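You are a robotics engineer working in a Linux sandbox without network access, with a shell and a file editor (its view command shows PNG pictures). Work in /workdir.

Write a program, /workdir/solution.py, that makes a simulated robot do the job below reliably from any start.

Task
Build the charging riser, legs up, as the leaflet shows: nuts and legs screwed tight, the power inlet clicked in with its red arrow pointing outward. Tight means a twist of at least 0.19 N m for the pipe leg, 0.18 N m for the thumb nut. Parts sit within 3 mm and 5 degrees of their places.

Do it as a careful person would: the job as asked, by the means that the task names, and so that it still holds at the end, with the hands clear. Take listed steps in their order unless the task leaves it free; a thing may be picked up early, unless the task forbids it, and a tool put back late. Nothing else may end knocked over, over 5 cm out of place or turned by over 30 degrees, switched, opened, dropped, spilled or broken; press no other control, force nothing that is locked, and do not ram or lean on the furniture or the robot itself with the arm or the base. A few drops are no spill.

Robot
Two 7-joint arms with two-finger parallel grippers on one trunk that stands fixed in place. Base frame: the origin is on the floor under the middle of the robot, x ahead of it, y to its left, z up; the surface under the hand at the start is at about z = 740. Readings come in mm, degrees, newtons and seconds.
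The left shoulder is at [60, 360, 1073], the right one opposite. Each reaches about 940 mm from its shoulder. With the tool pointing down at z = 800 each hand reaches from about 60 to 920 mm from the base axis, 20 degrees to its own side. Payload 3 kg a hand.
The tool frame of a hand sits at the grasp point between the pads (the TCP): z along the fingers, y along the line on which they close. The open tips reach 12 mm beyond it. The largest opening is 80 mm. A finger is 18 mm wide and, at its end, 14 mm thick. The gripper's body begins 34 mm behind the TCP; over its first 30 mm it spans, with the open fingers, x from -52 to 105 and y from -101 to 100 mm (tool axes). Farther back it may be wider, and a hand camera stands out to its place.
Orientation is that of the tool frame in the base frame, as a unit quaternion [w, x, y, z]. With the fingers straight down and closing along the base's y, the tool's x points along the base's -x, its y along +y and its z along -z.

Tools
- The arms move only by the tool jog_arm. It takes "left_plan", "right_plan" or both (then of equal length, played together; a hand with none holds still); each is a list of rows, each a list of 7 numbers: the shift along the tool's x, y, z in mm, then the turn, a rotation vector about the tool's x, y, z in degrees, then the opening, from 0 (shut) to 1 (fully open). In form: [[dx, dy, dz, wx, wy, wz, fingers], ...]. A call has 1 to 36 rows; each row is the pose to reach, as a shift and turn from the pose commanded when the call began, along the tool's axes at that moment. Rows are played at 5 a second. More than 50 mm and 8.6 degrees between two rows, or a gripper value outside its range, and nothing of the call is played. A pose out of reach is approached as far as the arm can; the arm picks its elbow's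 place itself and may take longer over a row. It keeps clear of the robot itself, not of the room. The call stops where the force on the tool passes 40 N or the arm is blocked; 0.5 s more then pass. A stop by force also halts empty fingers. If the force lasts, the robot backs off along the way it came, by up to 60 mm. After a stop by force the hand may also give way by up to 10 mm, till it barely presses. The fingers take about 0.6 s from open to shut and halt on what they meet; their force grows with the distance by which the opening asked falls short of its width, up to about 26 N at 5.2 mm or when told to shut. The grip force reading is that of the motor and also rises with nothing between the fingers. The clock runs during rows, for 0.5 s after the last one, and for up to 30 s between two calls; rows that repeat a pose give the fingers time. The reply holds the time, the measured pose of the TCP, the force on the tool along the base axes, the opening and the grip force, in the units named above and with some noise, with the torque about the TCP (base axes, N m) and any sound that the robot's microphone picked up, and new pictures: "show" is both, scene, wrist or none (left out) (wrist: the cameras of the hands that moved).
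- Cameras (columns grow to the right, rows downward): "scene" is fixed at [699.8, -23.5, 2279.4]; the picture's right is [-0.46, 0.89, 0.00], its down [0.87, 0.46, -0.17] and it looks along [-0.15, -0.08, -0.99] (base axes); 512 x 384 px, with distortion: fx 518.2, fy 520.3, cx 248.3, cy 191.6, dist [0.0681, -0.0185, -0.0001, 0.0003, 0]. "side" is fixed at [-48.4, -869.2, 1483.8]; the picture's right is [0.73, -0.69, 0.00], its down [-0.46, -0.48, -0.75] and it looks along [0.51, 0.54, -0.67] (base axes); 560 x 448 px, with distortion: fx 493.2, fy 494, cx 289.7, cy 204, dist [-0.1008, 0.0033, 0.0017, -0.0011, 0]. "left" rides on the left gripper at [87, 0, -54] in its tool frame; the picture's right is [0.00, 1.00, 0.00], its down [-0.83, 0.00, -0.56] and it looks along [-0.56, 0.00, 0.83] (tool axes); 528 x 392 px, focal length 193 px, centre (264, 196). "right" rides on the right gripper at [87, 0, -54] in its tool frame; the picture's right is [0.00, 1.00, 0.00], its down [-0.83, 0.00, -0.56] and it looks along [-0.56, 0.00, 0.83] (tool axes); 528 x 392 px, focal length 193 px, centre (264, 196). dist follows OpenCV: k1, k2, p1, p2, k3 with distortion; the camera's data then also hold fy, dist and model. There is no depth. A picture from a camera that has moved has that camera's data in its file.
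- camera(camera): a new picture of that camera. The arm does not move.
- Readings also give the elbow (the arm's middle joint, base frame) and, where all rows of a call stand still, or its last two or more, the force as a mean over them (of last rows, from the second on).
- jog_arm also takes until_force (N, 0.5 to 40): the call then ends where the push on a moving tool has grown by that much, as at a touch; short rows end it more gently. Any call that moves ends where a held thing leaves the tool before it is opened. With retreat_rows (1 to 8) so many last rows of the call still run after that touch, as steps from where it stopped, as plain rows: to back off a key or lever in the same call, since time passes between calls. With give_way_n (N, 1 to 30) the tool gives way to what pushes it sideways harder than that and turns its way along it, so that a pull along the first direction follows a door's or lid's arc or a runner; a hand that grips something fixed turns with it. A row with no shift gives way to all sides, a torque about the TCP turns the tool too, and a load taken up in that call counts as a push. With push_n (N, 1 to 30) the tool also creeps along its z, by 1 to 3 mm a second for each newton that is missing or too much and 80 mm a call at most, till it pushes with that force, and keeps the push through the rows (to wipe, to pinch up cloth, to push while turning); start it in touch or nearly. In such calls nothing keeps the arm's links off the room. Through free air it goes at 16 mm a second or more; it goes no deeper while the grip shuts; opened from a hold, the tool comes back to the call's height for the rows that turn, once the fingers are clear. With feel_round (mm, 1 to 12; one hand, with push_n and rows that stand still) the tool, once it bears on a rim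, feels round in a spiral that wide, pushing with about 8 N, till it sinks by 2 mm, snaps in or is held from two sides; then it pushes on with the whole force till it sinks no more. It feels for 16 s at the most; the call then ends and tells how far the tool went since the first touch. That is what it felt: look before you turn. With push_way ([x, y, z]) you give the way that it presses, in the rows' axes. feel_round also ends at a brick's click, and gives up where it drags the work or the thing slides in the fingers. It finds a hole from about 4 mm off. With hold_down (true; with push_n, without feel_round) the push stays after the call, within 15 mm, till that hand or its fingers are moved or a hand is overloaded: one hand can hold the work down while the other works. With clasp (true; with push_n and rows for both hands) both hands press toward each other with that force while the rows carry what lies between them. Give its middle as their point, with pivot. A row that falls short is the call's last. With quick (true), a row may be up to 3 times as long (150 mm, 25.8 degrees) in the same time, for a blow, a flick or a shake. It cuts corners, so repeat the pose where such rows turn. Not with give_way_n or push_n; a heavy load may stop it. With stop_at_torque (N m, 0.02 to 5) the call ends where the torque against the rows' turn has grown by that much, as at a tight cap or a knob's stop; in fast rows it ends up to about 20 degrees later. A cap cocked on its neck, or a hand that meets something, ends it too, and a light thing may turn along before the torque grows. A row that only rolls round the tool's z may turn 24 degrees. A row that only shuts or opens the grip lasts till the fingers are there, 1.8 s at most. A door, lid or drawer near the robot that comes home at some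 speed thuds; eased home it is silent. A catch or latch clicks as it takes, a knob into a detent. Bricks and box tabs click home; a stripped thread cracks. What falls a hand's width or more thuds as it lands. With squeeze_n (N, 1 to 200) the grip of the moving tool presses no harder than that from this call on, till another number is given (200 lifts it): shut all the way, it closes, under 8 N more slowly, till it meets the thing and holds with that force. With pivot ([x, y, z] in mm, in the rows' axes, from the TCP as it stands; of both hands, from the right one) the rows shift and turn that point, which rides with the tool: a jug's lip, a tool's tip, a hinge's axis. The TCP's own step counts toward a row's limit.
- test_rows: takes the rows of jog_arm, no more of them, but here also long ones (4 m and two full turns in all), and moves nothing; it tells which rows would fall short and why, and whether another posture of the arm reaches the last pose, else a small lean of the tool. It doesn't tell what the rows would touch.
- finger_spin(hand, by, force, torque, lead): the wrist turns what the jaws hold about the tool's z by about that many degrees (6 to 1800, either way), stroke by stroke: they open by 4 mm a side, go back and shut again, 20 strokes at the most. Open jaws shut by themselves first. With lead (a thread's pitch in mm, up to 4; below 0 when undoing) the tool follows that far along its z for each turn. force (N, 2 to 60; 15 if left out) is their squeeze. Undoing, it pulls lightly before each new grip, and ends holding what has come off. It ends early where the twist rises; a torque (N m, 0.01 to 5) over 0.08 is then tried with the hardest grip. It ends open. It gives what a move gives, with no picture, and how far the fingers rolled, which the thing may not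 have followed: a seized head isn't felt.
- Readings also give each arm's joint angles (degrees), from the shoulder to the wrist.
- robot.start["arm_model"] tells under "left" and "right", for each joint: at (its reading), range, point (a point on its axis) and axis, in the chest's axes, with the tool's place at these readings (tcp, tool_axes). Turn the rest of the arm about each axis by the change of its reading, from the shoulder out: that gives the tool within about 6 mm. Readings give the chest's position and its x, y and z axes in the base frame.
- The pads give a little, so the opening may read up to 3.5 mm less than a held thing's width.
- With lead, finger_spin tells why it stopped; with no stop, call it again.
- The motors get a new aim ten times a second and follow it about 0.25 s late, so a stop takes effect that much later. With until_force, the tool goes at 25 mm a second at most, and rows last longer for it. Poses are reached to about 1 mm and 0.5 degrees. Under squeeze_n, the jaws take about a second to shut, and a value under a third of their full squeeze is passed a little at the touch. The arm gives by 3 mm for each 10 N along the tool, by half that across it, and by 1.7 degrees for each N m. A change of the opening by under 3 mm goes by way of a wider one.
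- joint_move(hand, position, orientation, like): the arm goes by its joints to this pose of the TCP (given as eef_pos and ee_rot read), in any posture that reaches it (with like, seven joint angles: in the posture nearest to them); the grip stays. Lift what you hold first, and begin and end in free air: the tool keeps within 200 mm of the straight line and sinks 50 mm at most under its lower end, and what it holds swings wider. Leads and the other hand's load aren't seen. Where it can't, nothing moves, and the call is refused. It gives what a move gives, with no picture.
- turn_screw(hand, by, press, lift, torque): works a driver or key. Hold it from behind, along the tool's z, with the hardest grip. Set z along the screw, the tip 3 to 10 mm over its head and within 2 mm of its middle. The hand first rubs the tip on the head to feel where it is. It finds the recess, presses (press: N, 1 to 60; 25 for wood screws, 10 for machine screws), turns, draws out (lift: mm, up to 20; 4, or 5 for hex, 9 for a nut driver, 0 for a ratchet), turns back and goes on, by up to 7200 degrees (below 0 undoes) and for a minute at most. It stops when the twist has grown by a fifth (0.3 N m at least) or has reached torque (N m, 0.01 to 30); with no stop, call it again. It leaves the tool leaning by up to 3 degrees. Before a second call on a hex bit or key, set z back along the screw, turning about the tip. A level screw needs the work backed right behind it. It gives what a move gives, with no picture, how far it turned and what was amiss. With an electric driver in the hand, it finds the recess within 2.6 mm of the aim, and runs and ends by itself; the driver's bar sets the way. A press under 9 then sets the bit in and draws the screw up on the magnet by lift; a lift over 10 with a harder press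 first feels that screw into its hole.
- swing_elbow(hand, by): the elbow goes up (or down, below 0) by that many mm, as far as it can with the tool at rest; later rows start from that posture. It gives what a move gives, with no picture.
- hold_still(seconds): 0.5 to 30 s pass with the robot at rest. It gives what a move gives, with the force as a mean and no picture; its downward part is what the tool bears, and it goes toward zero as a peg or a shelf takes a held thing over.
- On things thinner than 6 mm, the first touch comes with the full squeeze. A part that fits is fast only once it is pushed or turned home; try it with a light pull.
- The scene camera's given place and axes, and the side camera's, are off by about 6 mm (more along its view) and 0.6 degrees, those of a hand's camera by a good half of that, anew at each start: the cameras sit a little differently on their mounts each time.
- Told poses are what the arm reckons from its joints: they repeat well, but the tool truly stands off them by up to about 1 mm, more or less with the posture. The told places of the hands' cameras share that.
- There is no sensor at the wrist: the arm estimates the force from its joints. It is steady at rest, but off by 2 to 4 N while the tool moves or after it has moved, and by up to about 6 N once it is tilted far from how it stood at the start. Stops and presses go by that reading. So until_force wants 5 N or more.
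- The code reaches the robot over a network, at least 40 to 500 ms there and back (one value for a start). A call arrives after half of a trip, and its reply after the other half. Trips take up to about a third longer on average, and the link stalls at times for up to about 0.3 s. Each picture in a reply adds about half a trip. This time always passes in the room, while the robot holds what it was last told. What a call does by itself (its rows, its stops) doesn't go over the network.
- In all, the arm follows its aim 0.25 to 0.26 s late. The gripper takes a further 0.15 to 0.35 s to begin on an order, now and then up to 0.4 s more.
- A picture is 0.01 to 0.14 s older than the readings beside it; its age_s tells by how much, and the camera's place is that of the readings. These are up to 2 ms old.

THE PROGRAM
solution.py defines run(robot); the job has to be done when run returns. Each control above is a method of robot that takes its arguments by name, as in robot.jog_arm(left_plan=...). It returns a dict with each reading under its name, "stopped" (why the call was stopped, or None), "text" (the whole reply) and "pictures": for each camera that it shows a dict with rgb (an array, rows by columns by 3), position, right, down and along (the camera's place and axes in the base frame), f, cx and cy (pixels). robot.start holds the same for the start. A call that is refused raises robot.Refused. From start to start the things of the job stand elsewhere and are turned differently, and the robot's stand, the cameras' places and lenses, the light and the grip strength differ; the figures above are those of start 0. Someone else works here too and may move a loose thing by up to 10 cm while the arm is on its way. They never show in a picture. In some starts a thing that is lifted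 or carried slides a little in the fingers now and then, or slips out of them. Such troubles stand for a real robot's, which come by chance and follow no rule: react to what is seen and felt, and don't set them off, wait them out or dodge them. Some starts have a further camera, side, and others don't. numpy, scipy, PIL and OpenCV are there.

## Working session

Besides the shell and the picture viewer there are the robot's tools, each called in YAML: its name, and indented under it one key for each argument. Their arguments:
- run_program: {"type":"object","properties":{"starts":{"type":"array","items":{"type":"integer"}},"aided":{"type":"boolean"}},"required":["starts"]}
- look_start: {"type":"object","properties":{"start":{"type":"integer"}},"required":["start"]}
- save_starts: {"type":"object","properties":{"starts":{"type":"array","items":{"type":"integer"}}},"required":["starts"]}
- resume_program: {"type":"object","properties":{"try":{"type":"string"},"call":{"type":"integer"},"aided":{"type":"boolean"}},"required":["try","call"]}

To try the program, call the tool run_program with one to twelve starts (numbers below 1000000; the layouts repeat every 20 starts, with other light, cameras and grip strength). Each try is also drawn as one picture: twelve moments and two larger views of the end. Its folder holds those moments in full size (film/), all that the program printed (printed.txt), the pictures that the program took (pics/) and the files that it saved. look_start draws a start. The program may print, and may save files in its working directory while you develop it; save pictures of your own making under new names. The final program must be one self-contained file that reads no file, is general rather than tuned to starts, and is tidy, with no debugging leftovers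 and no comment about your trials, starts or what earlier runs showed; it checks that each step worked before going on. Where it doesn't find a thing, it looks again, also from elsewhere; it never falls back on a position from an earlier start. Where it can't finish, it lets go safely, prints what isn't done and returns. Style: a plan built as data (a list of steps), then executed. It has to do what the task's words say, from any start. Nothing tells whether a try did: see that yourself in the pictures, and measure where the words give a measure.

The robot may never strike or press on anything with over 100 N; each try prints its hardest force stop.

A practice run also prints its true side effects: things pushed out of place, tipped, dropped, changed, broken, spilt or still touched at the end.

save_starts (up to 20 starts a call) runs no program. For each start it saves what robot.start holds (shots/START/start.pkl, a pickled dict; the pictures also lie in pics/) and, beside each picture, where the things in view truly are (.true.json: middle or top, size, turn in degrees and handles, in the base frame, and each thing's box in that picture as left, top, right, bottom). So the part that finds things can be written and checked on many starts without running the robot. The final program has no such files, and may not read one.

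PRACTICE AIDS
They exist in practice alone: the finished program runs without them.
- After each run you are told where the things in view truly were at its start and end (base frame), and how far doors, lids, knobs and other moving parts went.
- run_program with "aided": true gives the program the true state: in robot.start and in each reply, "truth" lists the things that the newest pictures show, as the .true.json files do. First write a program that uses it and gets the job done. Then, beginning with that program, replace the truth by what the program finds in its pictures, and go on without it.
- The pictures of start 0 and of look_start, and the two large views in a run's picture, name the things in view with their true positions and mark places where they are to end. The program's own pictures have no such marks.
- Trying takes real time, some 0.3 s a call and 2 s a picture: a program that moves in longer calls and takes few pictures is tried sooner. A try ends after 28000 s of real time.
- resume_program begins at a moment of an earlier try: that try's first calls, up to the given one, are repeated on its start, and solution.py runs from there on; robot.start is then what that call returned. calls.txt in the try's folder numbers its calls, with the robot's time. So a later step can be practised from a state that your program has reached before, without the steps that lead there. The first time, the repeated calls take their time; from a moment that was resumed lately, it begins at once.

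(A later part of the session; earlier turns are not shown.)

run_program:
  starts: [60,62,65,68,52,53,56,58,87,54,83,77]
  aided: true

```text
start 60: the program ran to its end; ended at 1232 s after 661 calls; force stops 0; side effects: none; picture: runs/023_start60/film.png
truly, at the start (base frame, mm): leg flange middle [374.0, 35.0, 750.0], turned -93.0 degrees; foot glide middle [388.0, 147.0, 754.0], turned 138.0 degrees; leg flange middle [372.0, -72.0, 750.0], turned -102.0 degrees; foot glide middle [360.0, 218.0, 754.0], turned -178.0 degrees; leg flange middle [365.0, -170.0, 750.0], turned -96.0 degrees; foot glide middle [569.0, 132.0, 754.0], turned 32.0 degrees; leg flange middle [426.0, -558.0, 750.0], turned 90.0 degrees; foot glide middle [611.0, 388.0, 754.0], turned 45.0 degrees; charging coil unit middle [332.0, -377.0, 747.0], turned 48.0 degrees; foam pad middle [735.0, -553.0, 744.0], turned -144.0 degrees; charging coil unit middle [351.0, -655.0, 747.0], turned -153.0 degrees; foam pad middle [518.0, -631.0, 744.0], turned 137.0 degrees; cover plate middle [510.0, -435.0, 754.0], turned -6.0 degrees; pipe leg middle [429.0, 278.0, 817.0], turned -96.0 degrees; pipe leg middle [506.0, 270.0, 817.0], turned -96.0 degrees; pipe leg middle [584.0, 262.0, 817.0], turned -96.0 degrees
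truly, at the end (base frame, mm): leg flange middle [591.0, 25.0, 781.0], turned -113.0 degrees; foot glide middle [561.0, -293.0, 890.0], turned 97.0 degrees; leg flange middle [458.0, -283.0, 781.0], turned -142.0 degrees; foot glide middle [489.0, 35.0, 890.0], turned 162.0 degrees; leg flange middle [561.0, -294.0, 781.0], turned -116.0 degrees; foot glide middle [458.0, -283.0, 890.0], turned -8.0 degrees; leg flange middle [489.0, 34.0, 781.0], turned 170.0 degrees; foot glide middle [592.0, 25.0, 890.0], turned 5.0 degrees; charging coil unit middle [528.0, -96.0, 754.0], turned 174.0 degrees; foam pad middle [522.0, -161.0, 766.0], turned -95.0 degrees; charging coil unit middle [522.0, -162.0, 754.0], turned -96.0 degrees; foam pad middle [527.0, -95.0, 766.0], turned 175.0 degrees; cover plate middle [525.0, -129.0, 773.0], turned 85.0 degrees; pipe leg middle [489.0, 35.0, 833.0], turned -129.0 degrees; pipe leg middle [561.0, -294.0, 833.0], turned -152.0 degrees; pipe leg middle [458.0, -284.0, 833.0], turned -152.0 degrees
Fitting a coil unit: the coil unit does not lie as it did; trying again.
Fitting a pipe leg: the pipe leg needs a closer look; trying again.
The riser is built.

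start 62: the program ran to its end; ended at 1239 s after 687 calls; force stops 0; side effects: none; picture: runs/023_start62/film.png
truly, at the start (base frame, mm): leg flange middle [388.0, 227.0, 750.0], turned -100.0 degrees; foot glide middle [406.0, 305.0, 754.0], turned -30.0 degrees; leg flange middle [362.0, 109.0, 750.0], turned -95.0 degrees; foot glide middle [609.0, 498.0, 754.0], turned -24.0 degrees; leg flange middle [346.0, -60.0, 750.0], turned -105.0 degrees; foot glide middle [816.0, 396.0, 754.0], turned 36.0 degrees; leg flange middle [394.0, -391.0, 750.0], turned 173.0 degrees; foot glide middle [566.0, 283.0, 754.0], turned -151.0 degrees; charging coil unit middle [515.0, -525.0, 747.0], turned 0.0 degrees; foam pad middle [699.0, -361.0, 744.0], turned 74.0 degrees; charging coil unit middle [343.0, -255.0, 747.0], turned 1.0 degrees; foam pad middle [573.0, -403.0, 744.0], turned -135.0 degrees; cover plate middle [510.0, -285.0, 754.0], turned -6.0 degrees; pipe leg middle [428.0, 428.0, 817.0], turned -96.0 degrees; pipe leg middle [506.0, 420.0, 817.0], turned -96.0 degrees; pipe leg middle [584.0, 412.0, 817.0], turned -96.0 degrees
truly, at the end (base frame, mm): leg flange middle [591.0, 175.0, 781.0], turned -101.0 degrees; foot glide middle [453.0, -132.0, 890.0], turned -70.0 degrees; leg flange middle [453.0, -132.0, 781.0], turned -116.0 degrees; foot glide middle [487.0, 186.0, 890.0], turned -64.0 degrees; leg flange middle [556.0, -143.0, 781.0], turned -85.0 degrees; foot glide middle [591.0, 175.0, 890.0], turned 16.0 degrees; leg flange middle [488.0, 185.0, 781.0], turned -147.0 degrees; foot glide middle [556.0, -143.0, 890.0], turned 168.0 degrees; charging coil unit middle [518.0, -11.0, 754.0], turned -6.0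 degrees; foam pad middle [525.0, 55.0, 766.0], turned 84.0 degrees; charging coil unit middle [526.0, 54.0, 754.0], turned -6.0 degrees; foam pad middle [518.0, -11.0, 766.0], turned -96.0 degrees; cover plate middle [522.0, 22.0, 773.0], turned 84.0 degrees; pipe leg middle [487.0, 186.0, 833.0], turned -131.0 degrees; pipe leg middle [453.0, -132.0, 833.0], turned -176.0 degrees; pipe leg middle [556.0, -143.0, 833.0], turned -152.0 degrees
Fitting a coil unit: the coil unit does not lie as it did; trying again.
Fitting a coil unit: the coil unit slipped out of the fingers; trying again.
The riser is built.

start 65: the program ran to its end; ended at 746 s after 379 calls; force stops 0; side effects: none; picture: runs/023_start65/film.png
truly, at the start (base frame, mm): leg flange middle [431.0, 155.0, 750.0], turned -100.0 degrees; foot glide middle [551.0, 231.0, 754.0], turned -82.0 degrees; leg flange middle [412.0, 53.0, 750.0], turned -97.0 degrees; foot glide middle [412.0, 331.0, 754.0], turned -151.0 degrees; leg flange middle [399.0, -52.0, 750.0], turned 166.0 degrees; foot glide middle [633.0, 506.0, 754.0], turned -93.0 degrees; leg flange middle [391.0, -230.0, 750.0], turned -97.0 degrees; foot glide middle [714.0, 453.0, 754.0], turned 38.0 degrees; charging coil unit middle [361.0, -381.0, 747.0], turned 28.0 degrees; foam pad middle [732.0, -347.0, 744.0], turned 94.0 degrees; charging coil unit middle [779.0, -439.0, 747.0], turned 46.0 degrees; foam pad middle [446.0, -393.0, 744.0], turned 150.0 degrees; cover plate middle [560.0, -335.0, 754.0], turned -6.0 degrees; pipe leg middle [478.0, 378.0, 817.0], turned -96.0 degrees; pipe leg middle [556.0, 370.0, 817.0], turned -96.0 degrees; pipe leg middle [634.0, 362.0, 817.0], turned -96.0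 degrees
truly, at the end (base frame, mm): leg flange middle [431.0, 155.0, 750.0], turned -100.0 degrees; foot glide middle [551.0, 231.0, 754.0], turned -82.0 degrees; leg flange middle [412.0, 53.0, 750.0], turned -97.0 degrees; foot glide middle [412.0, 331.0, 754.0], turned -151.0 degrees; leg flange middle [399.0, -52.0, 750.0], turned 166.0 degrees; foot glide middle [633.0, 506.0, 754.0], turned -93.0 degrees; leg flange middle [391.0, -230.0, 750.0], turned -97.0 degrees; foot glide middle [714.0, 453.0, 754.0], turned 38.0 degrees; charging coil unit middle [579.0, 2.0, 754.0], turned -6.0 degrees; foam pad middle [580.0, 2.0, 766.0], turned -96.0 degrees; charging coil unit middle [573.0, -64.0, 754.0], turned 84.0 degrees; foam pad middle [573.0, -64.0, 766.0], turned 174.0 degrees; cover plate middle [559.0, -89.0, 784.0], turned 66.0 degrees; pipe leg middle [478.0, 378.0, 817.0], turned -96.0 degrees; pipe leg middle [556.0, 370.0, 817.0], turned -96.0 degrees; pipe leg middle [634.0, 362.0, 817.0], turned -96.0 degrees
Fitting a foam pad: the foam pad slipped out of the fingers; trying again.
Fitting a foam pad: the foam pad is not in its seat; trying again.
Fitting a foam pad: the foam pad is not in its seat; trying again.
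Fitting a cover plate: the cover plate slipped out of the fingers; trying again.
Stopped: no cover plate is to be seen. Not fitted: cover plate, thumb nut, thumb nut, flange, flange, flange, flange, pipe leg, pipe leg, pipe leg, pipe leg, foot glide, foot glide, foot glide, foot glide.

start 68: the program ran to its end; ended at 1101 s after 576 calls; force stops 0; side effects: none; picture: runs/023_start68/film.png
truly, at the start (base frame, mm): leg flange middle [432.0, 223.0, 750.0], turned -91.0 degrees; foot glide middle [560.0, 289.0, 754.0], turned -164.0 degrees; leg flange middle [417.0, 74.0, 750.0], turned -86.0 degrees; foot glide middle [395.0, 303.0, 754.0], turned 31.0 degrees; leg flange middle [414.0, -20.0, 750.0], turned -96.0 degrees; foot glide middle [479.0, 295.0, 754.0], turned -116.0 degrees; leg flange middle [399.0, -147.0, 750.0], turned -94.0 degrees; foot glide middle [589.0, 556.0, 754.0], turned -50.0 degrees; charging coil unit middle [557.0, -378.0, 747.0], turned -157.0 degrees; foam pad middle [410.0, -464.0, 744.0], turned 92.0 degrees; charging coil unit middle [374.0, -250.0, 747.0], turned 44.0 degrees; foam pad middle [463.0, -376.0, 744.0], turned -114.0 degrees; cover plate middle [560.0, -285.0, 754.0], turned -6.0 degrees; pipe leg middle [478.0, 428.0, 817.0], turned -96.0 degrees; pipe leg middle [556.0, 420.0, 817.0], turned -96.0 degrees; pipe leg middle [634.0, 412.0, 817.0], turned -96.0 degrees
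truly, at the end (base frame, mm): leg flange middle [643.0, 173.0, 781.0], turned -92.0 degrees; foot glide middle [607.0, -145.0, 890.0], turned 156.0 degrees; leg flange middle [539.0, 185.0, 781.0], turned -67.0 degrees; foot glide middle [643.0, 173.0, 890.0], turned 31.0 degrees; leg flange middle [504.0, -133.0, 781.0], turned -97.0 degrees; foot glide middle [504.0, -132.0, 890.0], turned -156.0 degrees; leg flange middle [607.0, -144.0, 781.0], turned -76.0 degrees; foot glide middle [540.0, 185.0, 890.0], turned -91.0 degrees; charging coil unit middle [570.0, -13.0, 754.0], turned -97.0 degrees; foam pad middle [577.0, 54.0, 766.0], turned 173.0 degrees; charging coil unit middle [578.0, 53.0, 754.0], turned 84.0 degrees; foam pad middle [569.0, -12.0, 766.0], turned -96.0 degrees; cover plate middle [574.0, 21.0, 773.0], turned 84.0 degrees; pipe leg middle [540.0, 185.0, 833.0], turned -135.0 degrees; pipe leg middle [504.0, -133.0, 833.0], turned -152.0 degrees; pipe leg middle [607.0, -145.0, 833.0], turned -158.0 degrees
The riser is built.

start 52: the program ran to its end; ended at 1041 s after 588 calls; force stops 1, the hardest at 40 N; side effects: none; picture: runs/023_start52/film.png
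truly, at the start (base frame, mm): leg flange middle [406.0, 145.0, 750.0], turned 87.0 degrees; foot glide middle [431.0, 277.0, 754.0], turned -48.0 degrees; leg flange middle [426.0, 39.0, 750.0], turned -96.0 degrees; foot glide middle [595.0, 231.0, 754.0], turned 117.0 degrees; leg flange middle [414.0, -70.0, 750.0], turned -96.0 degrees; foot glide middle [493.0, 249.0, 754.0], turned 24.0 degrees; leg flange middle [388.0, -179.0, 750.0], turned 134.0 degrees; foot glide middle [626.0, 431.0, 754.0], turned -12.0 degrees; charging coil unit middle [387.0, -325.0, 747.0], turned -53.0 degrees; foam pad middle [622.0, -437.0, 744.0], turned -119.0 degrees; charging coil unit middle [483.0, -496.0, 747.0], turned 77.0 degrees; foam pad middle [758.0, -398.0, 744.0], turned 173.0 degrees; cover plate middle [560.0, -335.0, 754.0], turned -6.0 degrees; pipe leg middle [479.0, 378.0, 817.0], turned -96.0 degrees; pipe leg middle [556.0, 369.0, 817.0], turned -96.0 degrees; pipe leg middle [634.0, 361.0, 817.0], turned -96.0 degrees
truly, at the end (base frame, mm): leg flange middle [640.0, 124.0, 781.0], turned 87.0 degrees; foot glide middle [538.0, 135.0, 890.0], turned -68.0 degrees; leg flange middle [538.0, 135.0, 781.0], turned -76.0 degrees; foot glide middle [606.0, -193.0, 890.0], turned 77.0 degrees; leg flange middle [502.0, -182.0, 781.0], turned -96.0 degrees; foot glide middle [503.0, -182.0, 890.0], turned -17.0 degrees; leg flange middle [606.0, -194.0, 781.0], turned 153.0 degrees; foot glide middle [642.0, 124.0, 890.0], turned -31.0 degrees; charging coil unit middle [576.0, 3.0, 754.0], turned -6.0 degrees; foam pad middle [568.0, -61.0, 766.0], turned -96.0 degrees; charging coil unit middle [569.0, -62.0, 754.0], turned 174.0 degrees; foam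 pad middle [575.0, 4.0, 766.0], turned -96.0 degrees; cover plate middle [572.0, -30.0, 773.0], turned 84.0 degrees; pipe leg middle [538.0, 135.0, 833.0], turned -141.0 degrees; pipe leg middle [503.0, -183.0, 833.0], turned -155.0 degrees; pipe leg middle [606.0, -194.0, 833.0], turned -135.0 degrees
The riser is built.

start 53: the program ran to its end; ended at 1220 s after 689 calls; force stops 0; side effects: none; picture: runs/023_start53/film.png
truly, at the start (base frame, mm): leg flange middle [483.0, 145.0, 750.0], turned -102.0 degrees; foot glide middle [577.0, 443.0, 754.0], turned 36.0 degrees; leg flange middle [461.0, 34.0, 750.0], turned -104.0 degrees; foot glide middle [528.0, 237.0, 754.0], turned -105.0 degrees; leg flange middle [448.0, -85.0, 750.0], turned -97.0 degrees; foot glide middle [658.0, 234.0, 754.0], turned -68.0 degrees; leg flange middle [453.0, -180.0, 750.0], turned -96.0 degrees; foot glide middle [842.0, 241.0, 754.0], turned -86.0 degrees; charging coil unit middle [417.0, -264.0, 747.0], turned 4.0 degrees; foam pad middle [607.0, -474.0, 744.0], turned -50.0 degrees; charging coil unit middle [446.0, -451.0, 747.0], turned -162.0 degrees; foam pad middle [849.0, -420.0, 744.0], turned -33.0 degrees; cover plate middle [610.0, -335.0, 754.0], turned -6.0 degrees; pipe leg middle [529.0, 378.0, 817.0], turned -96.0 degrees; pipe leg middle [606.0, 369.0, 817.0], turned -96.0 degrees; pipe leg middle [684.0, 361.0, 817.0], turned -96.0 degrees
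truly, at the end (base frame, mm): leg flange middle [693.0, 122.0, 781.0], turned -102.0 degrees; foot glide middle [694.0, 123.0, 890.0], turned 16.0 degrees; leg flange middle [590.0, 133.0, 781.0], turned -84.0 degrees; foot glide middle [660.0, -196.0, 890.0], turned -146.0 degrees; leg flange middle [557.0, -185.0, 781.0], turned -118.0 degrees; foot glide middle [557.0, -185.0, 890.0], turned -107.0 degrees; leg flange middle [659.0, -195.0, 781.0], turned -96.0 degrees; foot glide middle [590.0, 133.0, 890.0], turned -79.0 degrees; foam pad middle [621.0, -63.0, 766.0], turned -6.0 degrees; charging coil unit middle [628.0, 2.0, 754.0], turned -96.0 degrees; foam pad middle [628.0, 2.0, 766.0], turned -6.0 degrees; cover plate middle [625.0, -31.0, 773.0], turned 84.0 degrees; pipe leg middle [590.0, 134.0, 833.0], turned -136.0 degrees; pipe leg middle [557.0, -185.0, 833.0], turned -154.0 degrees; pipe leg middle [693.0, 123.0, 833.0], turned -111.0 degrees; pipe leg middle [660.0, -196.0, 833.0], turned -151.0 degrees
The riser is built.

start 56: the program ran to its end; ended at 1065 s after 620 calls; force stops 1, the hardest at 40 N; side effects: none; picture: runs/023_start56/film.png
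truly, at the start (base frame, mm): leg flange middle [381.0, 158.0, 750.0], turned -97.0 degrees; foot glide middle [468.0, 249.0, 754.0], turned 30.0 degrees; leg flange middle [368.0, 35.0, 750.0], turned -93.0 degrees; foot glide middle [452.0, 439.0, 754.0], turned -34.0 degrees; leg flange middle [364.0, -70.0, 750.0], turned -96.0 degrees; foot glide middle [523.0, 238.0, 754.0], turned -77.0 degrees; leg flange middle [325.0, -174.0, 750.0], turned -35.0 degrees; foot glide middle [765.0, 284.0, 754.0], turned -44.0 degrees; charging coil unit middle [345.0, -351.0, 747.0], turned -87.0 degrees; foam pad middle [333.0, -455.0, 744.0], turned 152.0 degrees; charging coil unit middle [426.0, -491.0, 747.0], turned -133.0 degrees; foam pad middle [655.0, -342.0, 744.0], turned 93.0 degrees; cover plate middle [510.0, -335.0, 754.0], turned -6.0 degrees; pipe leg middle [428.0, 378.0, 817.0], turned -96.0 degrees; pipe leg middle [506.0, 370.0, 817.0], turned -96.0 degrees; pipe leg middle [584.0, 362.0, 817.0], turned -96.0 degrees
truly, at the end (base frame, mm): leg flange middle [591.0, 123.0, 781.0], turned -117.0 degrees; foot glide middle [487.0, 134.0, 890.0], turned 10.0 degrees; leg flange middle [454.0, -183.0, 781.0], turned -114.0 degrees; foot glide middle [454.0, -184.0, 890.0], turned -94.0 degrees; leg flange middle [557.0, -194.0, 781.0], turned -116.0 degrees; foot glide middle [590.0, 124.0, 890.0], turned -77.0 degrees; leg flange middle [487.0, 134.0, 781.0], turned 5.0 degrees; foot glide middle [557.0, -195.0, 890.0], turned -84.0 degrees; charging coil unit middle [526.0, 3.0, 754.0], turned -96.0 degrees; foam pad middle [526.0, 3.0, 766.0], turned 174.0 degrees; charging coil unit middle [519.0, -62.0, 754.0], turned -96.0 degrees; foam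 pad middle [519.0, -63.0, 766.0], turned 174.0 degrees; cover plate middle [522.0, -30.0, 773.0], turned 84.0 degrees; pipe leg middle [487.0, 134.0, 833.0], turned -139.0 degrees; pipe leg middle [454.0, -184.0, 833.0], turned -165.0 degrees; pipe leg middle [557.0, -195.0, 833.0], turned -155.0 degrees
The riser is built.

start 58: the program ran to its end; ended at 1060 s after 634 calls; force stops 0; side effects: none; picture: runs/023_start58/film.png
truly, at the start (base frame, mm): leg flange middle [423.0, 96.0, 750.0], turned -91.0 degrees; foot glide middle [456.0, 190.0, 754.0], turned 25.0 degrees; leg flange middle [413.0, -2.0, 750.0], turned -95.0 degrees; foot glide middle [841.0, 306.0, 754.0], turned -136.0 degrees; leg flange middle [403.0, -120.0, 750.0], turned -97.0 degrees; foot glide middle [395.0, 191.0, 754.0], turned -76.0 degrees; leg flange middle [397.0, -245.0, 750.0], turned -107.0 degrees; foot glide middle [796.0, 221.0, 754.0], turned 78.0 degrees; charging coil unit middle [398.0, -343.0, 747.0], turned -125.0 degrees; foam pad middle [511.0, -519.0, 744.0], turned -79.0 degrees; charging coil unit middle [380.0, -510.0, 747.0], turned -132.0 degrees; foam pad middle [709.0, -506.0, 744.0], turned -101.0 degrees; cover plate middle [560.0, -385.0, 754.0], turned -6.0 degrees; pipe leg middle [479.0, 328.0, 817.0], turned -96.0 degrees; pipe leg middle [556.0, 319.0, 817.0], turned -96.0 degrees; pipe leg middle [634.0, 311.0, 817.0], turned -96.0 degrees
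truly, at the end (base frame, mm): leg flange middle [644.0, 73.0, 781.0], turned -111.0 degrees; foot glide middle [503.0, -232.0, 890.0], turned -15.0 degrees; leg flange middle [541.0, 85.0, 781.0], turned -96.0 degrees; foot glide middle [541.0, 86.0, 890.0], turned -156.0 degrees; leg flange middle [504.0, -232.0, 781.0], turned -118.0 degrees; foot glide middle [606.0, -244.0, 890.0], turned -117.0 degrees; leg flange middle [606.0, -244.0, 781.0], turned -108.0 degrees; foot glide middle [643.0, 73.0, 890.0], turned 59.0 degrees; charging coil unit middle [576.0, -46.0, 754.0], turned -97.0 degrees; foam pad middle [570.0, -111.0, 766.0], turned -7.0 degrees; charging coil unit middle [570.0, -112.0, 754.0], turned -97.0 degrees; foam pad middle [576.0, -45.0, 766.0], turned -7.0 degrees; cover plate middle [574.0, -79.0, 773.0], turned 83.0 degrees; pipe leg middle [540.0, 86.0, 833.0], turned -128.0 degrees; pipe leg middle [503.0, -232.0, 833.0], turned -162.0 degrees; pipe leg middle [606.0, -244.0, 833.0], turned -169.0 degrees
The riser is built.

start 87: the program ran to its end; ended at 1241 s after 658 calls; force stops 0; side effects: none; picture: runs/023_start87/film.png
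truly, at the start (base frame, mm): leg flange middle [378.0, 161.0, 750.0], turned 0.0 degrees; foot glide middle [646.0, 121.0, 754.0], turned 157.0 degrees; leg flange middle [363.0, -28.0, 750.0], turned -102.0 degrees; foot glide middle [534.0, 364.0, 754.0], turned 139.0 degrees; leg flange middle [332.0, -161.0, 750.0], turned 25.0 degrees; foot glide middle [579.0, 202.0, 759.0], turned -98.0 degrees; leg flange middle [317.0, -296.0, 750.0], turned -164.0 degrees; foot glide middle [831.0, 207.0, 754.0], turned -157.0 degrees; charging coil unit middle [354.0, -412.0, 747.0], turned -117.0 degrees; foam pad middle [726.0, -487.0, 744.0], turned 18.0 degrees; charging coil unit middle [358.0, -646.0, 747.0], turned -110.0 degrees; foam pad middle [491.0, -602.0, 744.0], turned 152.0 degrees; cover plate middle [510.0, -435.0, 754.0], turned -6.0 degrees; pipe leg middle [429.0, 278.0, 817.0], turned -96.0 degrees; pipe leg middle [506.0, 269.0, 817.0], turned -96.0 degrees; pipe leg middle [584.0, 261.0, 817.0], turned -96.0 degrees
truly, at the end (base frame, mm): leg flange middle [458.0, -284.0, 781.0], turned -40.0 degrees; foot glide middle [561.0, -294.0, 890.0], turned 116.0 degrees; leg flange middle [561.0, -294.0, 781.0], turned -142.0 degrees; foot glide middle [458.0, -284.0, 890.0], turned 80.0 degrees; leg flange middle [593.0, 24.0, 781.0], turned 65.0 degrees; foot glide middle [592.0, 24.0, 890.0], turned -120.0 degrees; leg flange middle [489.0, 34.0, 781.0], turned -138.0 degrees; foot glide middle [489.0, 34.0, 890.0], turned -172.0 degrees; charging coil unit middle [528.0, -97.0, 754.0], turned -95.0 degrees; foam pad middle [529.0, -97.0, 766.0], turned -5.0 degrees; charging coil unit middle [522.0, -162.0, 754.0], turned -5.0 degrees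; foam pad middle [522.0, -162.0, 766.0], turned -96.0 degrees; cover plate middle [524.0, -130.0, 773.0], turned 84.0 degrees; pipe leg middle [489.0, 34.0, 833.0], turned -128.0 degrees; pipe leg middle [561.0, -294.0, 833.0], turned -149.0 degrees; pipe leg middle [458.0, -284.0, 833.0], turned -149.0 degrees
Fitting a foot glide: the foot glide does not lie as it did; trying again.
The riser is built.

start 54: the program ran to its end; ended at 1176 s after 676 calls; force stops 1, the hardest at 40 N; side effects: none; picture: runs/023_start54/film.png
truly, at the start (base frame, mm): leg flange middle [394.0, 30.0, 750.0], turned 129.0 degrees; foot glide middle [616.0, 237.0, 754.0], turned 8.0 degrees; leg flange middle [453.0, 258.0, 750.0], turned -141.0 degrees; foot glide middle [718.0, 226.0, 754.0], turned 53.0 degrees; leg flange middle [393.0, -84.0, 750.0], turned -161.0 degrees; foot glide middle [789.0, 198.0, 754.0], turned -65.0 degrees; leg flange middle [381.0, -209.0, 750.0], turned -113.0 degrees; foot glide middle [887.0, 355.0, 754.0], turned -17.0 degrees; charging coil unit middle [412.0, -311.0, 747.0], turned -166.0 degrees; foam pad middle [478.0, -424.0, 744.0], turned 84.0 degrees; charging coil unit middle [363.0, -438.0, 747.0], turned -132.0 degrees; foam pad middle [674.0, -491.0, 744.0], turned 61.0 degrees; cover plate middle [560.0, -335.0, 754.0], turned -6.0 degrees; pipe leg middle [478.0, 378.0, 817.0], turned -96.0 degrees; pipe leg middle [556.0, 370.0, 817.0], turned -96.0 degrees; pipe leg middle [634.0, 362.0, 817.0], turned -96.0 degrees
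truly, at the end (base frame, mm): leg flange middle [505.0, -183.0, 781.0], turned 129.0 degrees; foot glide middle [506.0, -183.0, 890.0], turned -32.0 degrees; leg flange middle [643.0, 124.0, 781.0], turned -161.0 degrees; foot glide middle [642.0, 124.0, 890.0], turned 34.0 degrees; leg flange middle [608.0, -194.0, 781.0], turned -161.0 degrees; foot glide middle [609.0, -194.0, 890.0], turned -105.0 degrees; leg flange middle [539.0, 135.0, 781.0], turned -93.0 degrees; foot glide middle [539.0, 136.0, 890.0], turned -51.0 degrees; charging coil unit middle [571.0, -62.0, 754.0], turned -96.0 degrees; foam pad middle [572.0, -61.0, 766.0], turned 84.0 degrees; charging coil unit middle [578.0, 4.0, 754.0], turned -96.0 degrees; foam pad middle [578.0, 4.0, 766.0], turned 84.0 degrees; cover plate middle [574.0, -29.0, 773.0], turned 84.0 degrees; pipe leg middle [539.0, 135.0, 833.0], turned -133.0 degrees; pipe leg middle [505.0, -183.0, 833.0], turned -148.0 degrees; pipe leg middle [609.0, -194.0, 833.0], turned -125.0 degrees
Fitting a coil unit: the coil unit does not lie as it did; trying again.
The riser is built.

start 83: the program ran to its end; ended at 1537 s after 838 calls; force stops 0; side effects: none; picture: runs/023_start83/film.png
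truly, at the start (base frame, mm): leg flange middle [381.0, 84.0, 750.0], turned -89.0 degrees; foot glide middle [657.0, 376.0, 754.0], turned -132.0 degrees; leg flange middle [376.0, -11.0, 750.0], turned -96.0 degrees; foot glide middle [780.0, 232.0, 754.0], turned -124.0 degrees; leg flange middle [333.0, -136.0, 750.0], turned -120.0 degrees; foot glide middle [435.0, 201.0, 754.0], turned -138.0 degrees; leg flange middle [348.0, -253.0, 750.0], turned -1.0 degrees; foot glide middle [410.0, 407.0, 754.0], turned 106.0 degrees; charging coil unit middle [410.0, -533.0, 747.0], turned -86.0 degrees; foam pad middle [708.0, -385.0, 744.0], turned -177.0 degrees; charging coil unit middle [314.0, -408.0, 747.0], turned 80.0 degrees; foam pad middle [556.0, -495.0, 744.0], turned 89.0 degrees; cover plate middle [510.0, -385.0, 754.0], turned -6.0 degrees; pipe leg middle [428.0, 328.0, 817.0], turned -96.0 degrees; pipe leg middle [506.0, 320.0, 817.0], turned -96.0 degrees; pipe leg middle [584.0, 312.0, 817.0], turned -96.0 degrees
truly, at the end (base frame, mm): leg flange middle [457.0, -235.0, 781.0], turned -109.0 degrees; foot glide middle [560.0, -244.0, 890.0], turned 164.0 degrees; leg flange middle [560.0, -245.0, 781.0], turned -96.0 degrees; foot glide middle [487.0, 84.0, 890.0], turned -13.0 degrees; leg flange middle [589.0, 74.0, 781.0], turned -119.0 degrees; foot glide middle [590.0, 74.0, 890.0], turned -137.0 degrees; leg flange middle [486.0, 84.0, 781.0], turned 38.0 degrees; foot glide middle [456.0, -234.0, 890.0], turned 45.0 degrees; charging coil unit middle [521.0, -113.0, 754.0], turned -5.0 degrees; charging coil unit middle [526.0, -47.0, 754.0], turned 85.0 degrees; foam pad middle [520.0, -112.0, 766.0], turned 85.0 degrees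; cover plate middle [522.0, -80.0, 773.0], turned 85.0 degrees; pipe leg middle [487.0, 84.0, 833.0], turned -143.0 degrees; pipe leg middle [456.0, -235.0, 833.0], turned -152.0 degrees; pipe leg middle [560.0, -245.0, 833.0], turned -149.0 degrees; pipe leg middle [590.0, 74.0, 833.0], turned -126.0 degrees
Fitting a coil unit: the coil unit slipped out of the fingers; trying again.
Fitting a cover plate: the cover plate slipped out of the fingers; trying again.
Fitting a thumb nut: the thumb nut slipped out of the fingers; trying again.
Fitting a foot glide: the foot glide slipped out of the fingers; trying again.
Fitting a foot glide: the foot glide does not lie as it did; trying again.
All parts are fitted, but a power inlet may not be fast.

start 77: the program ran to its end; ended at 1329 s after 641 calls; force stops 0; side effects: none; picture: runs/023_start77/film.png
truly, at the start (base frame, mm): leg flange middle [489.0, 238.0, 750.0], turned -100.0 degrees; foot glide middle [628.0, 584.0, 754.0], turned -110.0 degrees; leg flange middle [467.0, 117.0, 750.0], turned -96.0 degrees; foot glide middle [837.0, 196.0, 754.0], turned -68.0 degrees; leg flange middle [430.0, -42.0, 750.0], turned -102.0 degrees; foot glide middle [919.0, 292.0, 754.0], turned -95.0 degrees; leg flange middle [447.0, -154.0, 750.0], turned -112.0 degrees; foot glide middle [782.0, 490.0, 754.0], turned 75.0 degrees; charging coil unit middle [457.0, -316.0, 747.0], turned 92.0 degrees; foam pad middle [760.0, -466.0, 744.0], turned -170.0 degrees; charging coil unit middle [424.0, -471.0, 747.0], turned 26.0 degrees; foam pad middle [631.0, -366.0, 744.0], turned -149.0 degrees; cover plate middle [610.0, -285.0, 754.0], turned -6.0 degrees; pipe leg middle [529.0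, 428.0, 817.0], turned -96.0 degrees; pipe leg middle [606.0, 419.0, 817.0], turned -96.0 degrees; pipe leg middle [684.0, 411.0, 817.0], turned -96.0 degrees
truly, at the end (base frame, mm): leg flange middle [692.0, 173.0, 781.0], turned -100.0 degrees; foot glide middle [553.0, -134.0, 890.0], turned -170.0 degrees; leg flange middle [588.0, 184.0, 781.0], turned -76.0 degrees; foot glide middle [692.0, 173.0, 890.0], turned -61.0 degrees; leg flange middle [658.0, -145.0, 781.0], turned -102.0 degrees; foot glide middle [589.0, 184.0, 890.0], turned -128.0 degrees; leg flange middle [554.0, -133.0, 781.0], turned -112.0 degrees; foot glide middle [657.0, -145.0, 890.0], turned 15.0 degrees; charging coil unit middle [619.0, -13.0, 754.0], turned 173.0 degrees; foam pad middle [619.0, -13.0, 766.0], turned -97.0 degrees; charging coil unit middle [626.0, 53.0, 754.0], turned 84.0 degrees; foam pad middle [625.0, 53.0, 766.0], turned -96.0 degrees; cover plate middle [623.0, 20.0, 773.0], turned 84.0 degrees; pipe leg middle [588.0, 184.0, 833.0], turned -137.0 degrees; pipe leg middle [554.0, -134.0, 833.0], turned -158.0 degrees; pipe leg middle [657.0, -145.0, 833.0], turned -161.0 degrees
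The riser is built.
```

```bash
cd /workdir && ls runs | tail -30 && wc -l src/*.py && cat tr.sh
```

```text
019_start46
019_start47
019_start49
019_start50
020_start51
020_start54
020_start55
020_start57
020_start59
020_start61
020_start63
020_start64
020_start66
020_start67
020_start69
020_start70
021_start69
022_start66
023_start52
023_start53
023_start54
023_start56
023_start58
023_start60
023_start62
023_start65
023_start68
023_start77
023_start83
023_start87
   114 src/a_geometry.py
   109 src/b_kit.py
   297 src/c_vision.py
   234 src/d_arm.py
    27 src/dev.py
   240 src/e_bench.py
    22 src/exp2.py
    32 src/exp3.py
    22 src/exp4.py
    42 src/exp5.py
    23 src/exp6.py
    43 src/exp7.py
    40 src/exp8.py
    31 src/exp9.py
    31 src/explib.py
   654 src/f_work.py
  1961 total
#!/bin/bash
# tr.sh run start fromstep tostep [notes]
awk "/STEP $3 /{f=1} /STEP $4 /{f=0} f" runs/$1_start$2/trace.txt | sed 's/ j [-0-9 ]*/ /; s/  */ /g; s/stopped in row //; s/(.* hand): //' | cut -c1-${W:-200}
```

```bash
cd /workdir && cat src/a_geometry.py src/b_kit.py
```

```text
"""Builds the charging riser, legs up, in the order of its leaflet.

Everything is found with the hand cameras, which are first calibrated on the board.
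Lengths are in mm and angles in degrees; poses are 4 x 4 matrices.
"""
import contextlib
import copy
import itertools
import re
from dataclasses import dataclass, field, replace
from functools import cache, cached_property, lru_cache

import cv2
import numpy as np
from scipy.optimize import least_squares
from scipy.spatial import ConvexHull
from scipy.spatial.transform import Rotation


class Trouble(Exception):
    """Something did not go as planned."""


class Shortfall(Trouble):
    """An arm did not get where it was sent."""


class Stuck(Trouble):
    """Trouble that trying again will not mend."""


# ---------------------------------------------------------------- geometry

X, Y, Z, RX, RY, RZ = range(6)
ALL_AXES = [X, Y, Z, RX, RY, RZ]
inv, norm = np.linalg.inv, np.linalg.norm


def pose_of(x=0.0, y=0.0, z=0.0, rx=0.0, ry=0.0, rz=0.0):
    """The pose given by a shift and a rotation vector."""
    pose = np.eye(4)
    pose[:3, :3] = cv2.Rodrigues(np.radians([rx, ry, rz]))[0]
    pose[:3, 3] = x, y, z
    return pose


def pose_from(position, axes):
    return pose_of(*position, *Rotation.from_matrix(np.transpose(axes)).as_rotvec(degrees=True))


def vector_of(pose):
    return np.r_[pose[:3, 3], Rotation.from_matrix(pose[:3, :3]).as_rotvec(degrees=True)]


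def apply(pose, points):
    return np.asarray(points, float) @ pose[:3, :3].T + pose[:3, 3]


def raised(pose, height):
    return pose_of(z=height) @ pose


def at_height(pose, z):
    return raised(pose, z - pose[2, 3])


def yaw_of(pose):
    return np.degrees(np.arctan2(pose[1, 0], pose[0, 0]))


def tilt_of(pose):
    return np.degrees(np.arccos(np.clip(pose[2, 2], -1, 1)))


def lean_of(tool):
    return 180 - tilt_of(tool)


def wrapped(angle, period=360):
    return (angle + period / 2) % period - period / 2


def ring(radius, z, count=32):
    angle = np.linspace(0, 2 * np.pi, count, endpoint=False)
    return np.c_[radius * np.cos(angle), radius * np.sin(angle), np.full(count, z)]


def lathe(*profile):
    """The corners of a convex turned body, from (radius, z) pairs."""
    return np.vstack([ring(radius, z) for radius, z in profile])


def block(length, width, height, radius):
    """The corners of a block with rounded upright edges that stands on the origin."""
    middles = itertools.product(*[(radius - side / 2, side / 2 - radius) for side in (length, width)], (0, height))
    return np.vstack([ring(radius, 0, 12) + middle for middle in middles])


def grid(*axes):
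    return np.stack(np.meshgrid(*axes, indexing="ij"), -1).reshape(-1, len(axes)).astype(float)


def rectangle(x0, x1, y0, y1):
    return np.array([[x1, y1], [x0, y1], [x0, y0], [x1, y0]], float)


def skin(solid, spacing):
    """Points all over the surface of a convex solid."""
    points = []
    for first, second, third in solid[ConvexHull(solid).simplices]:
        parts = grid(*[np.linspace(0, 1, int(2 * norm(end - first) / spacing) + 2) for end in (second, third)])
        points.append(first + parts[parts.sum(1) < 1.001] @ [second - first, third - first])
    points = np.vstack([solid, *points])
    return points[np.unique((points / spacing).round(), axis=0, return_index=True)[1]]


# ---------------------------------------------------------------- the kit

@dataclass(eq=False)
class Shape:
    """What a camera sees of a thing: the outlines of convex solids, and closed curves on its top and underside."""
    solids: list
    marks: list
    under_marks: list = ()
    bright_inside: bool = False


@dataclass(eq=False)
class Kind:
    """A kind of part. Its frame sits in the middle of its underside."""
    name: str
    shape: Shape
    shade: str          # its colour beside the table's
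    core: tuple         # height and radius of a level disc by whose colour it is spotted from above
    symmetry: int       # the turn after which it is the same again, 0 if it is round
    hub: float          # height at which the fingers take it
    grip: float         # height of the grasp point
    waist: float = 0    # diameter at the hub, if it is round
    tilts: tuple = (0, 22, 45, 68, 90, 112, 180)    # those that are looked for once it has fallen
    fine_print: list = ()   # curves on its top that show only from nearby

    def __post_init__(self):
        self.corners = np.vstack(self.shape.solids)
        self.radius, self.height = norm(self.corners[:, :2], axis=1).max(), self.corners[:, 2].max()
        self.middle = np.array([0, 0, self.height / 2])
        self.size = norm(self.corners - self.middle, axis=1).max()
        self.skin = np.vstack([skin(solid, 6) for solid in self.shape.solids])
        self.close_up = replace(self.shape, marks=[*self.shape.marks, *self.fine_print])
        self.core_shade = "bore" if self.height > 4 * self.radius else self.shade

    def attitudes(self, tilt):
        """The ways in which it can lie with this tilt, as poses that have its middle at the origin."""
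        yaws = np.arange(0, 360 if tilt % 180 else self.symmetry or 1, min(22.5, 600 / self.size))
        spins = range(0, self.symmetry, 90) if tilt % 180 and self.symmetry else [0]
        return [pose_of(rz=yaw) @ pose_of(ry=tilt) @ pose_of(*-self.middle, rz=spin) for yaw in yaws for spin in spins]


def level(corners, z=0.0):
    return np.c_[corners, np.full(len(corners), z)]


TABLE_HEIGHT = 740      # roughly; the board gives it exactly
BOARD_HEIGHT, RACK_HEIGHT, BATTEN_HEIGHT = 30, 20, 12
POCKET = np.array([(46.05, -13.6), (26, -13.6), (26, -26), (-26, -26), (-26, -13.6), (-46.05, -13.6)])
BOARD = Shape([], [level(rectangle(-97, 97, -210, 210)), level(rectangle(-91.2, -65.7, -17.9, 17.9)[::-1]),
                   *[level(np.r_[POCKET, -POCKET] + (0, y)) for y in (-33, 33)]], bright_inside=True)
SMALL_STUDS = [(0, -82), (0, 82)]
BIG_STUDS = [(52, -160), (-52, -160), (52, 160), (-52, 160)]
BOARD_SOLIDS = [grid((-97, 97), (-210, 210), (-BOARD_HEIGHT, 0)),
                *[lathe((3, 0), (3, 17)) + (*stud, 0) for stud in SMALL_STUDS],
                *[lathe((5, 0), (5, 25)) + (*stud, 0) for stud in BIG_STUDS]]
MAT_SOLIDS = [grid((-112, 112), (-225, 225), (-BOARD_HEIGHT, 4 - BOARD_HEIGHT))]
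RACK = Shape([], [level(rectangle(-158, 158, -54, 54))], bright_inside=True)
RACK_SOLIDS = [grid((-158, 158), (-54, 54), (-RACK_HEIGHT, 0)),
               *[lathe((4, 0), (4, 22)) + (x, 31.5, 0) for x in (-117, -39, 39, 117)]]
LEAFLET_OUTLINE = [rectangle(0, 20, -210, 210)]
LEAFLET_SOLIDS = [grid((0.56 * z, 192 - 0.16 * z), (-212, 212), (z, z + 10)) for z in range(0, 260, 10)]
BATTEN_SOLIDS = [grid((-47, 47), (y - 7, y + 7), (-BATTEN_HEIGHT, 0)) for y in (-50, 50)]

COIL = Kind("coil unit", Shape([np.r_[block(48, 48, 15, 3), block(49.8, 49.8, 13, 4) + (0, 0, 1)]], []),
            "dark", (10, 23), symmetry=90, hub=7.5, grip=17.5, fine_print=[ring(7.2, 15), ring(14.4, 15)])
FOAM = Kind("foam pad", Shape([np.r_[block(48, 48, 9, 1), block(49, 49, 8, 1) + (0, 0, 0.5)]], []),
            "blue", (6, 21), symmetry=90, hub=4.5, grip=14.5, tilts=(0, 22, 45, 68))
INLET = Kind("power inlet", Shape([block(24, 34, 27, 1)], [level([(-6.5, 0), (5, -6), (5, 6)], 27)]),
             "white", (15, 12), symmetry=360, hub=13.5, grip=28.5)
PLATE = Kind("cover plate", Shape([block(54, 200, 5, 1)], [ring(3.8, 5) + (*stud, 0) for stud in SMALL_STUDS]),
             "white", (5, 26), symmetry=180, hub=2.5, grip=11, tilts=(0, 12, 24))
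NUT = Kind("thumb nut",
           Shape([lathe((13.3, 4.7), (13.9, 5.5), (13.9, 14.3), (13.2, 15.2)), lathe((7.3, 0), (7.3, 4.7))],
                 [ring(2.5, 15.2), ring(13.2, 15.2)], [ring(2.5, 0), ring(7.3, 0), ring(13.3, 4.7)]),
           "gold", (13, 12.5), symmetry=0, hub=9.5, grip=15.5, waist=27.5)
FLANGE = Kind("flange", Shape([lathe((30, 0), (36, 2.7)), lathe((19, 8), (19, 18.5), (17.5, 20))], [ring(15.2, 19.2)]),
              "gold", (4, 33), symmetry=0, hub=14, grip=21, waist=38, tilts=(0, 22, 45, 68))
LEG = Kind("pipe leg", Shape([lathe((13.35, 0), (13.35, 114.3), (12.7, 115))], [ring(10.3, 114.2)], [ring(4.5, 0)]),
           "gold", (114, 9), symmetry=0, hub=95, grip=101, waist=26.7)
GLIDE = Kind("foot glide",
             Shape([lathe((8.5, 0), (9.7, 3), (9.7, 14)), lathe((14.75, 14), (14.75, 24.5), (8, 27.5))], []),
             "dark", (17, 13), symmetry=0, hub=19.25, grip=26, waist=29.5)


@dataclass
class Step:
    """One part and how it goes into its seat. Heights count from the seat."""
    kind: Kind
    seat: tuple             # in the board's frame, whose x points away from the inlet's edge
    entry: float            # the height below which the part has to be in line
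    rest: float = 0         # the height down to which it slides freely
    push: float = 0         # the force that takes it home from there, in N
    pitch: float = 0        # or the pitch of the thread that does
    slots: bool = False     # the fingers have to go into the board's slots
    clicks: bool = False


PLAN = [
    *[Step(COIL, (0, y, -23), entry=23, slots=True) for y in (-33, 33)],
    *[Step(FOAM, (0, y, -8), entry=8, slots=True) for y in (-33, 33)],
    Step(INLET, (-78.45, 0, -13.2), entry=13.2, rest=4, push=16, clicks=True),
    Step(PLATE, (0, 0, 0.5), entry=16.5, rest=2),
    *[Step(NUT, (*stud, 5), entry=12.3, rest=6.1, pitch=1) for stud in SMALL_STUDS],
    *[Step(FLANGE, (*stud, 0), entry=25) for stud in BIG_STUDS],
    *[Step(LEG, (*stud, 5.5), entry=19.5, rest=4.6, pitch=1.5) for stud in BIG_STUDS],
    *[Step(GLIDE, (*stud, 106.5), entry=14, rest=12.5, push=20) for stud in BIG_STUDS],
]
```

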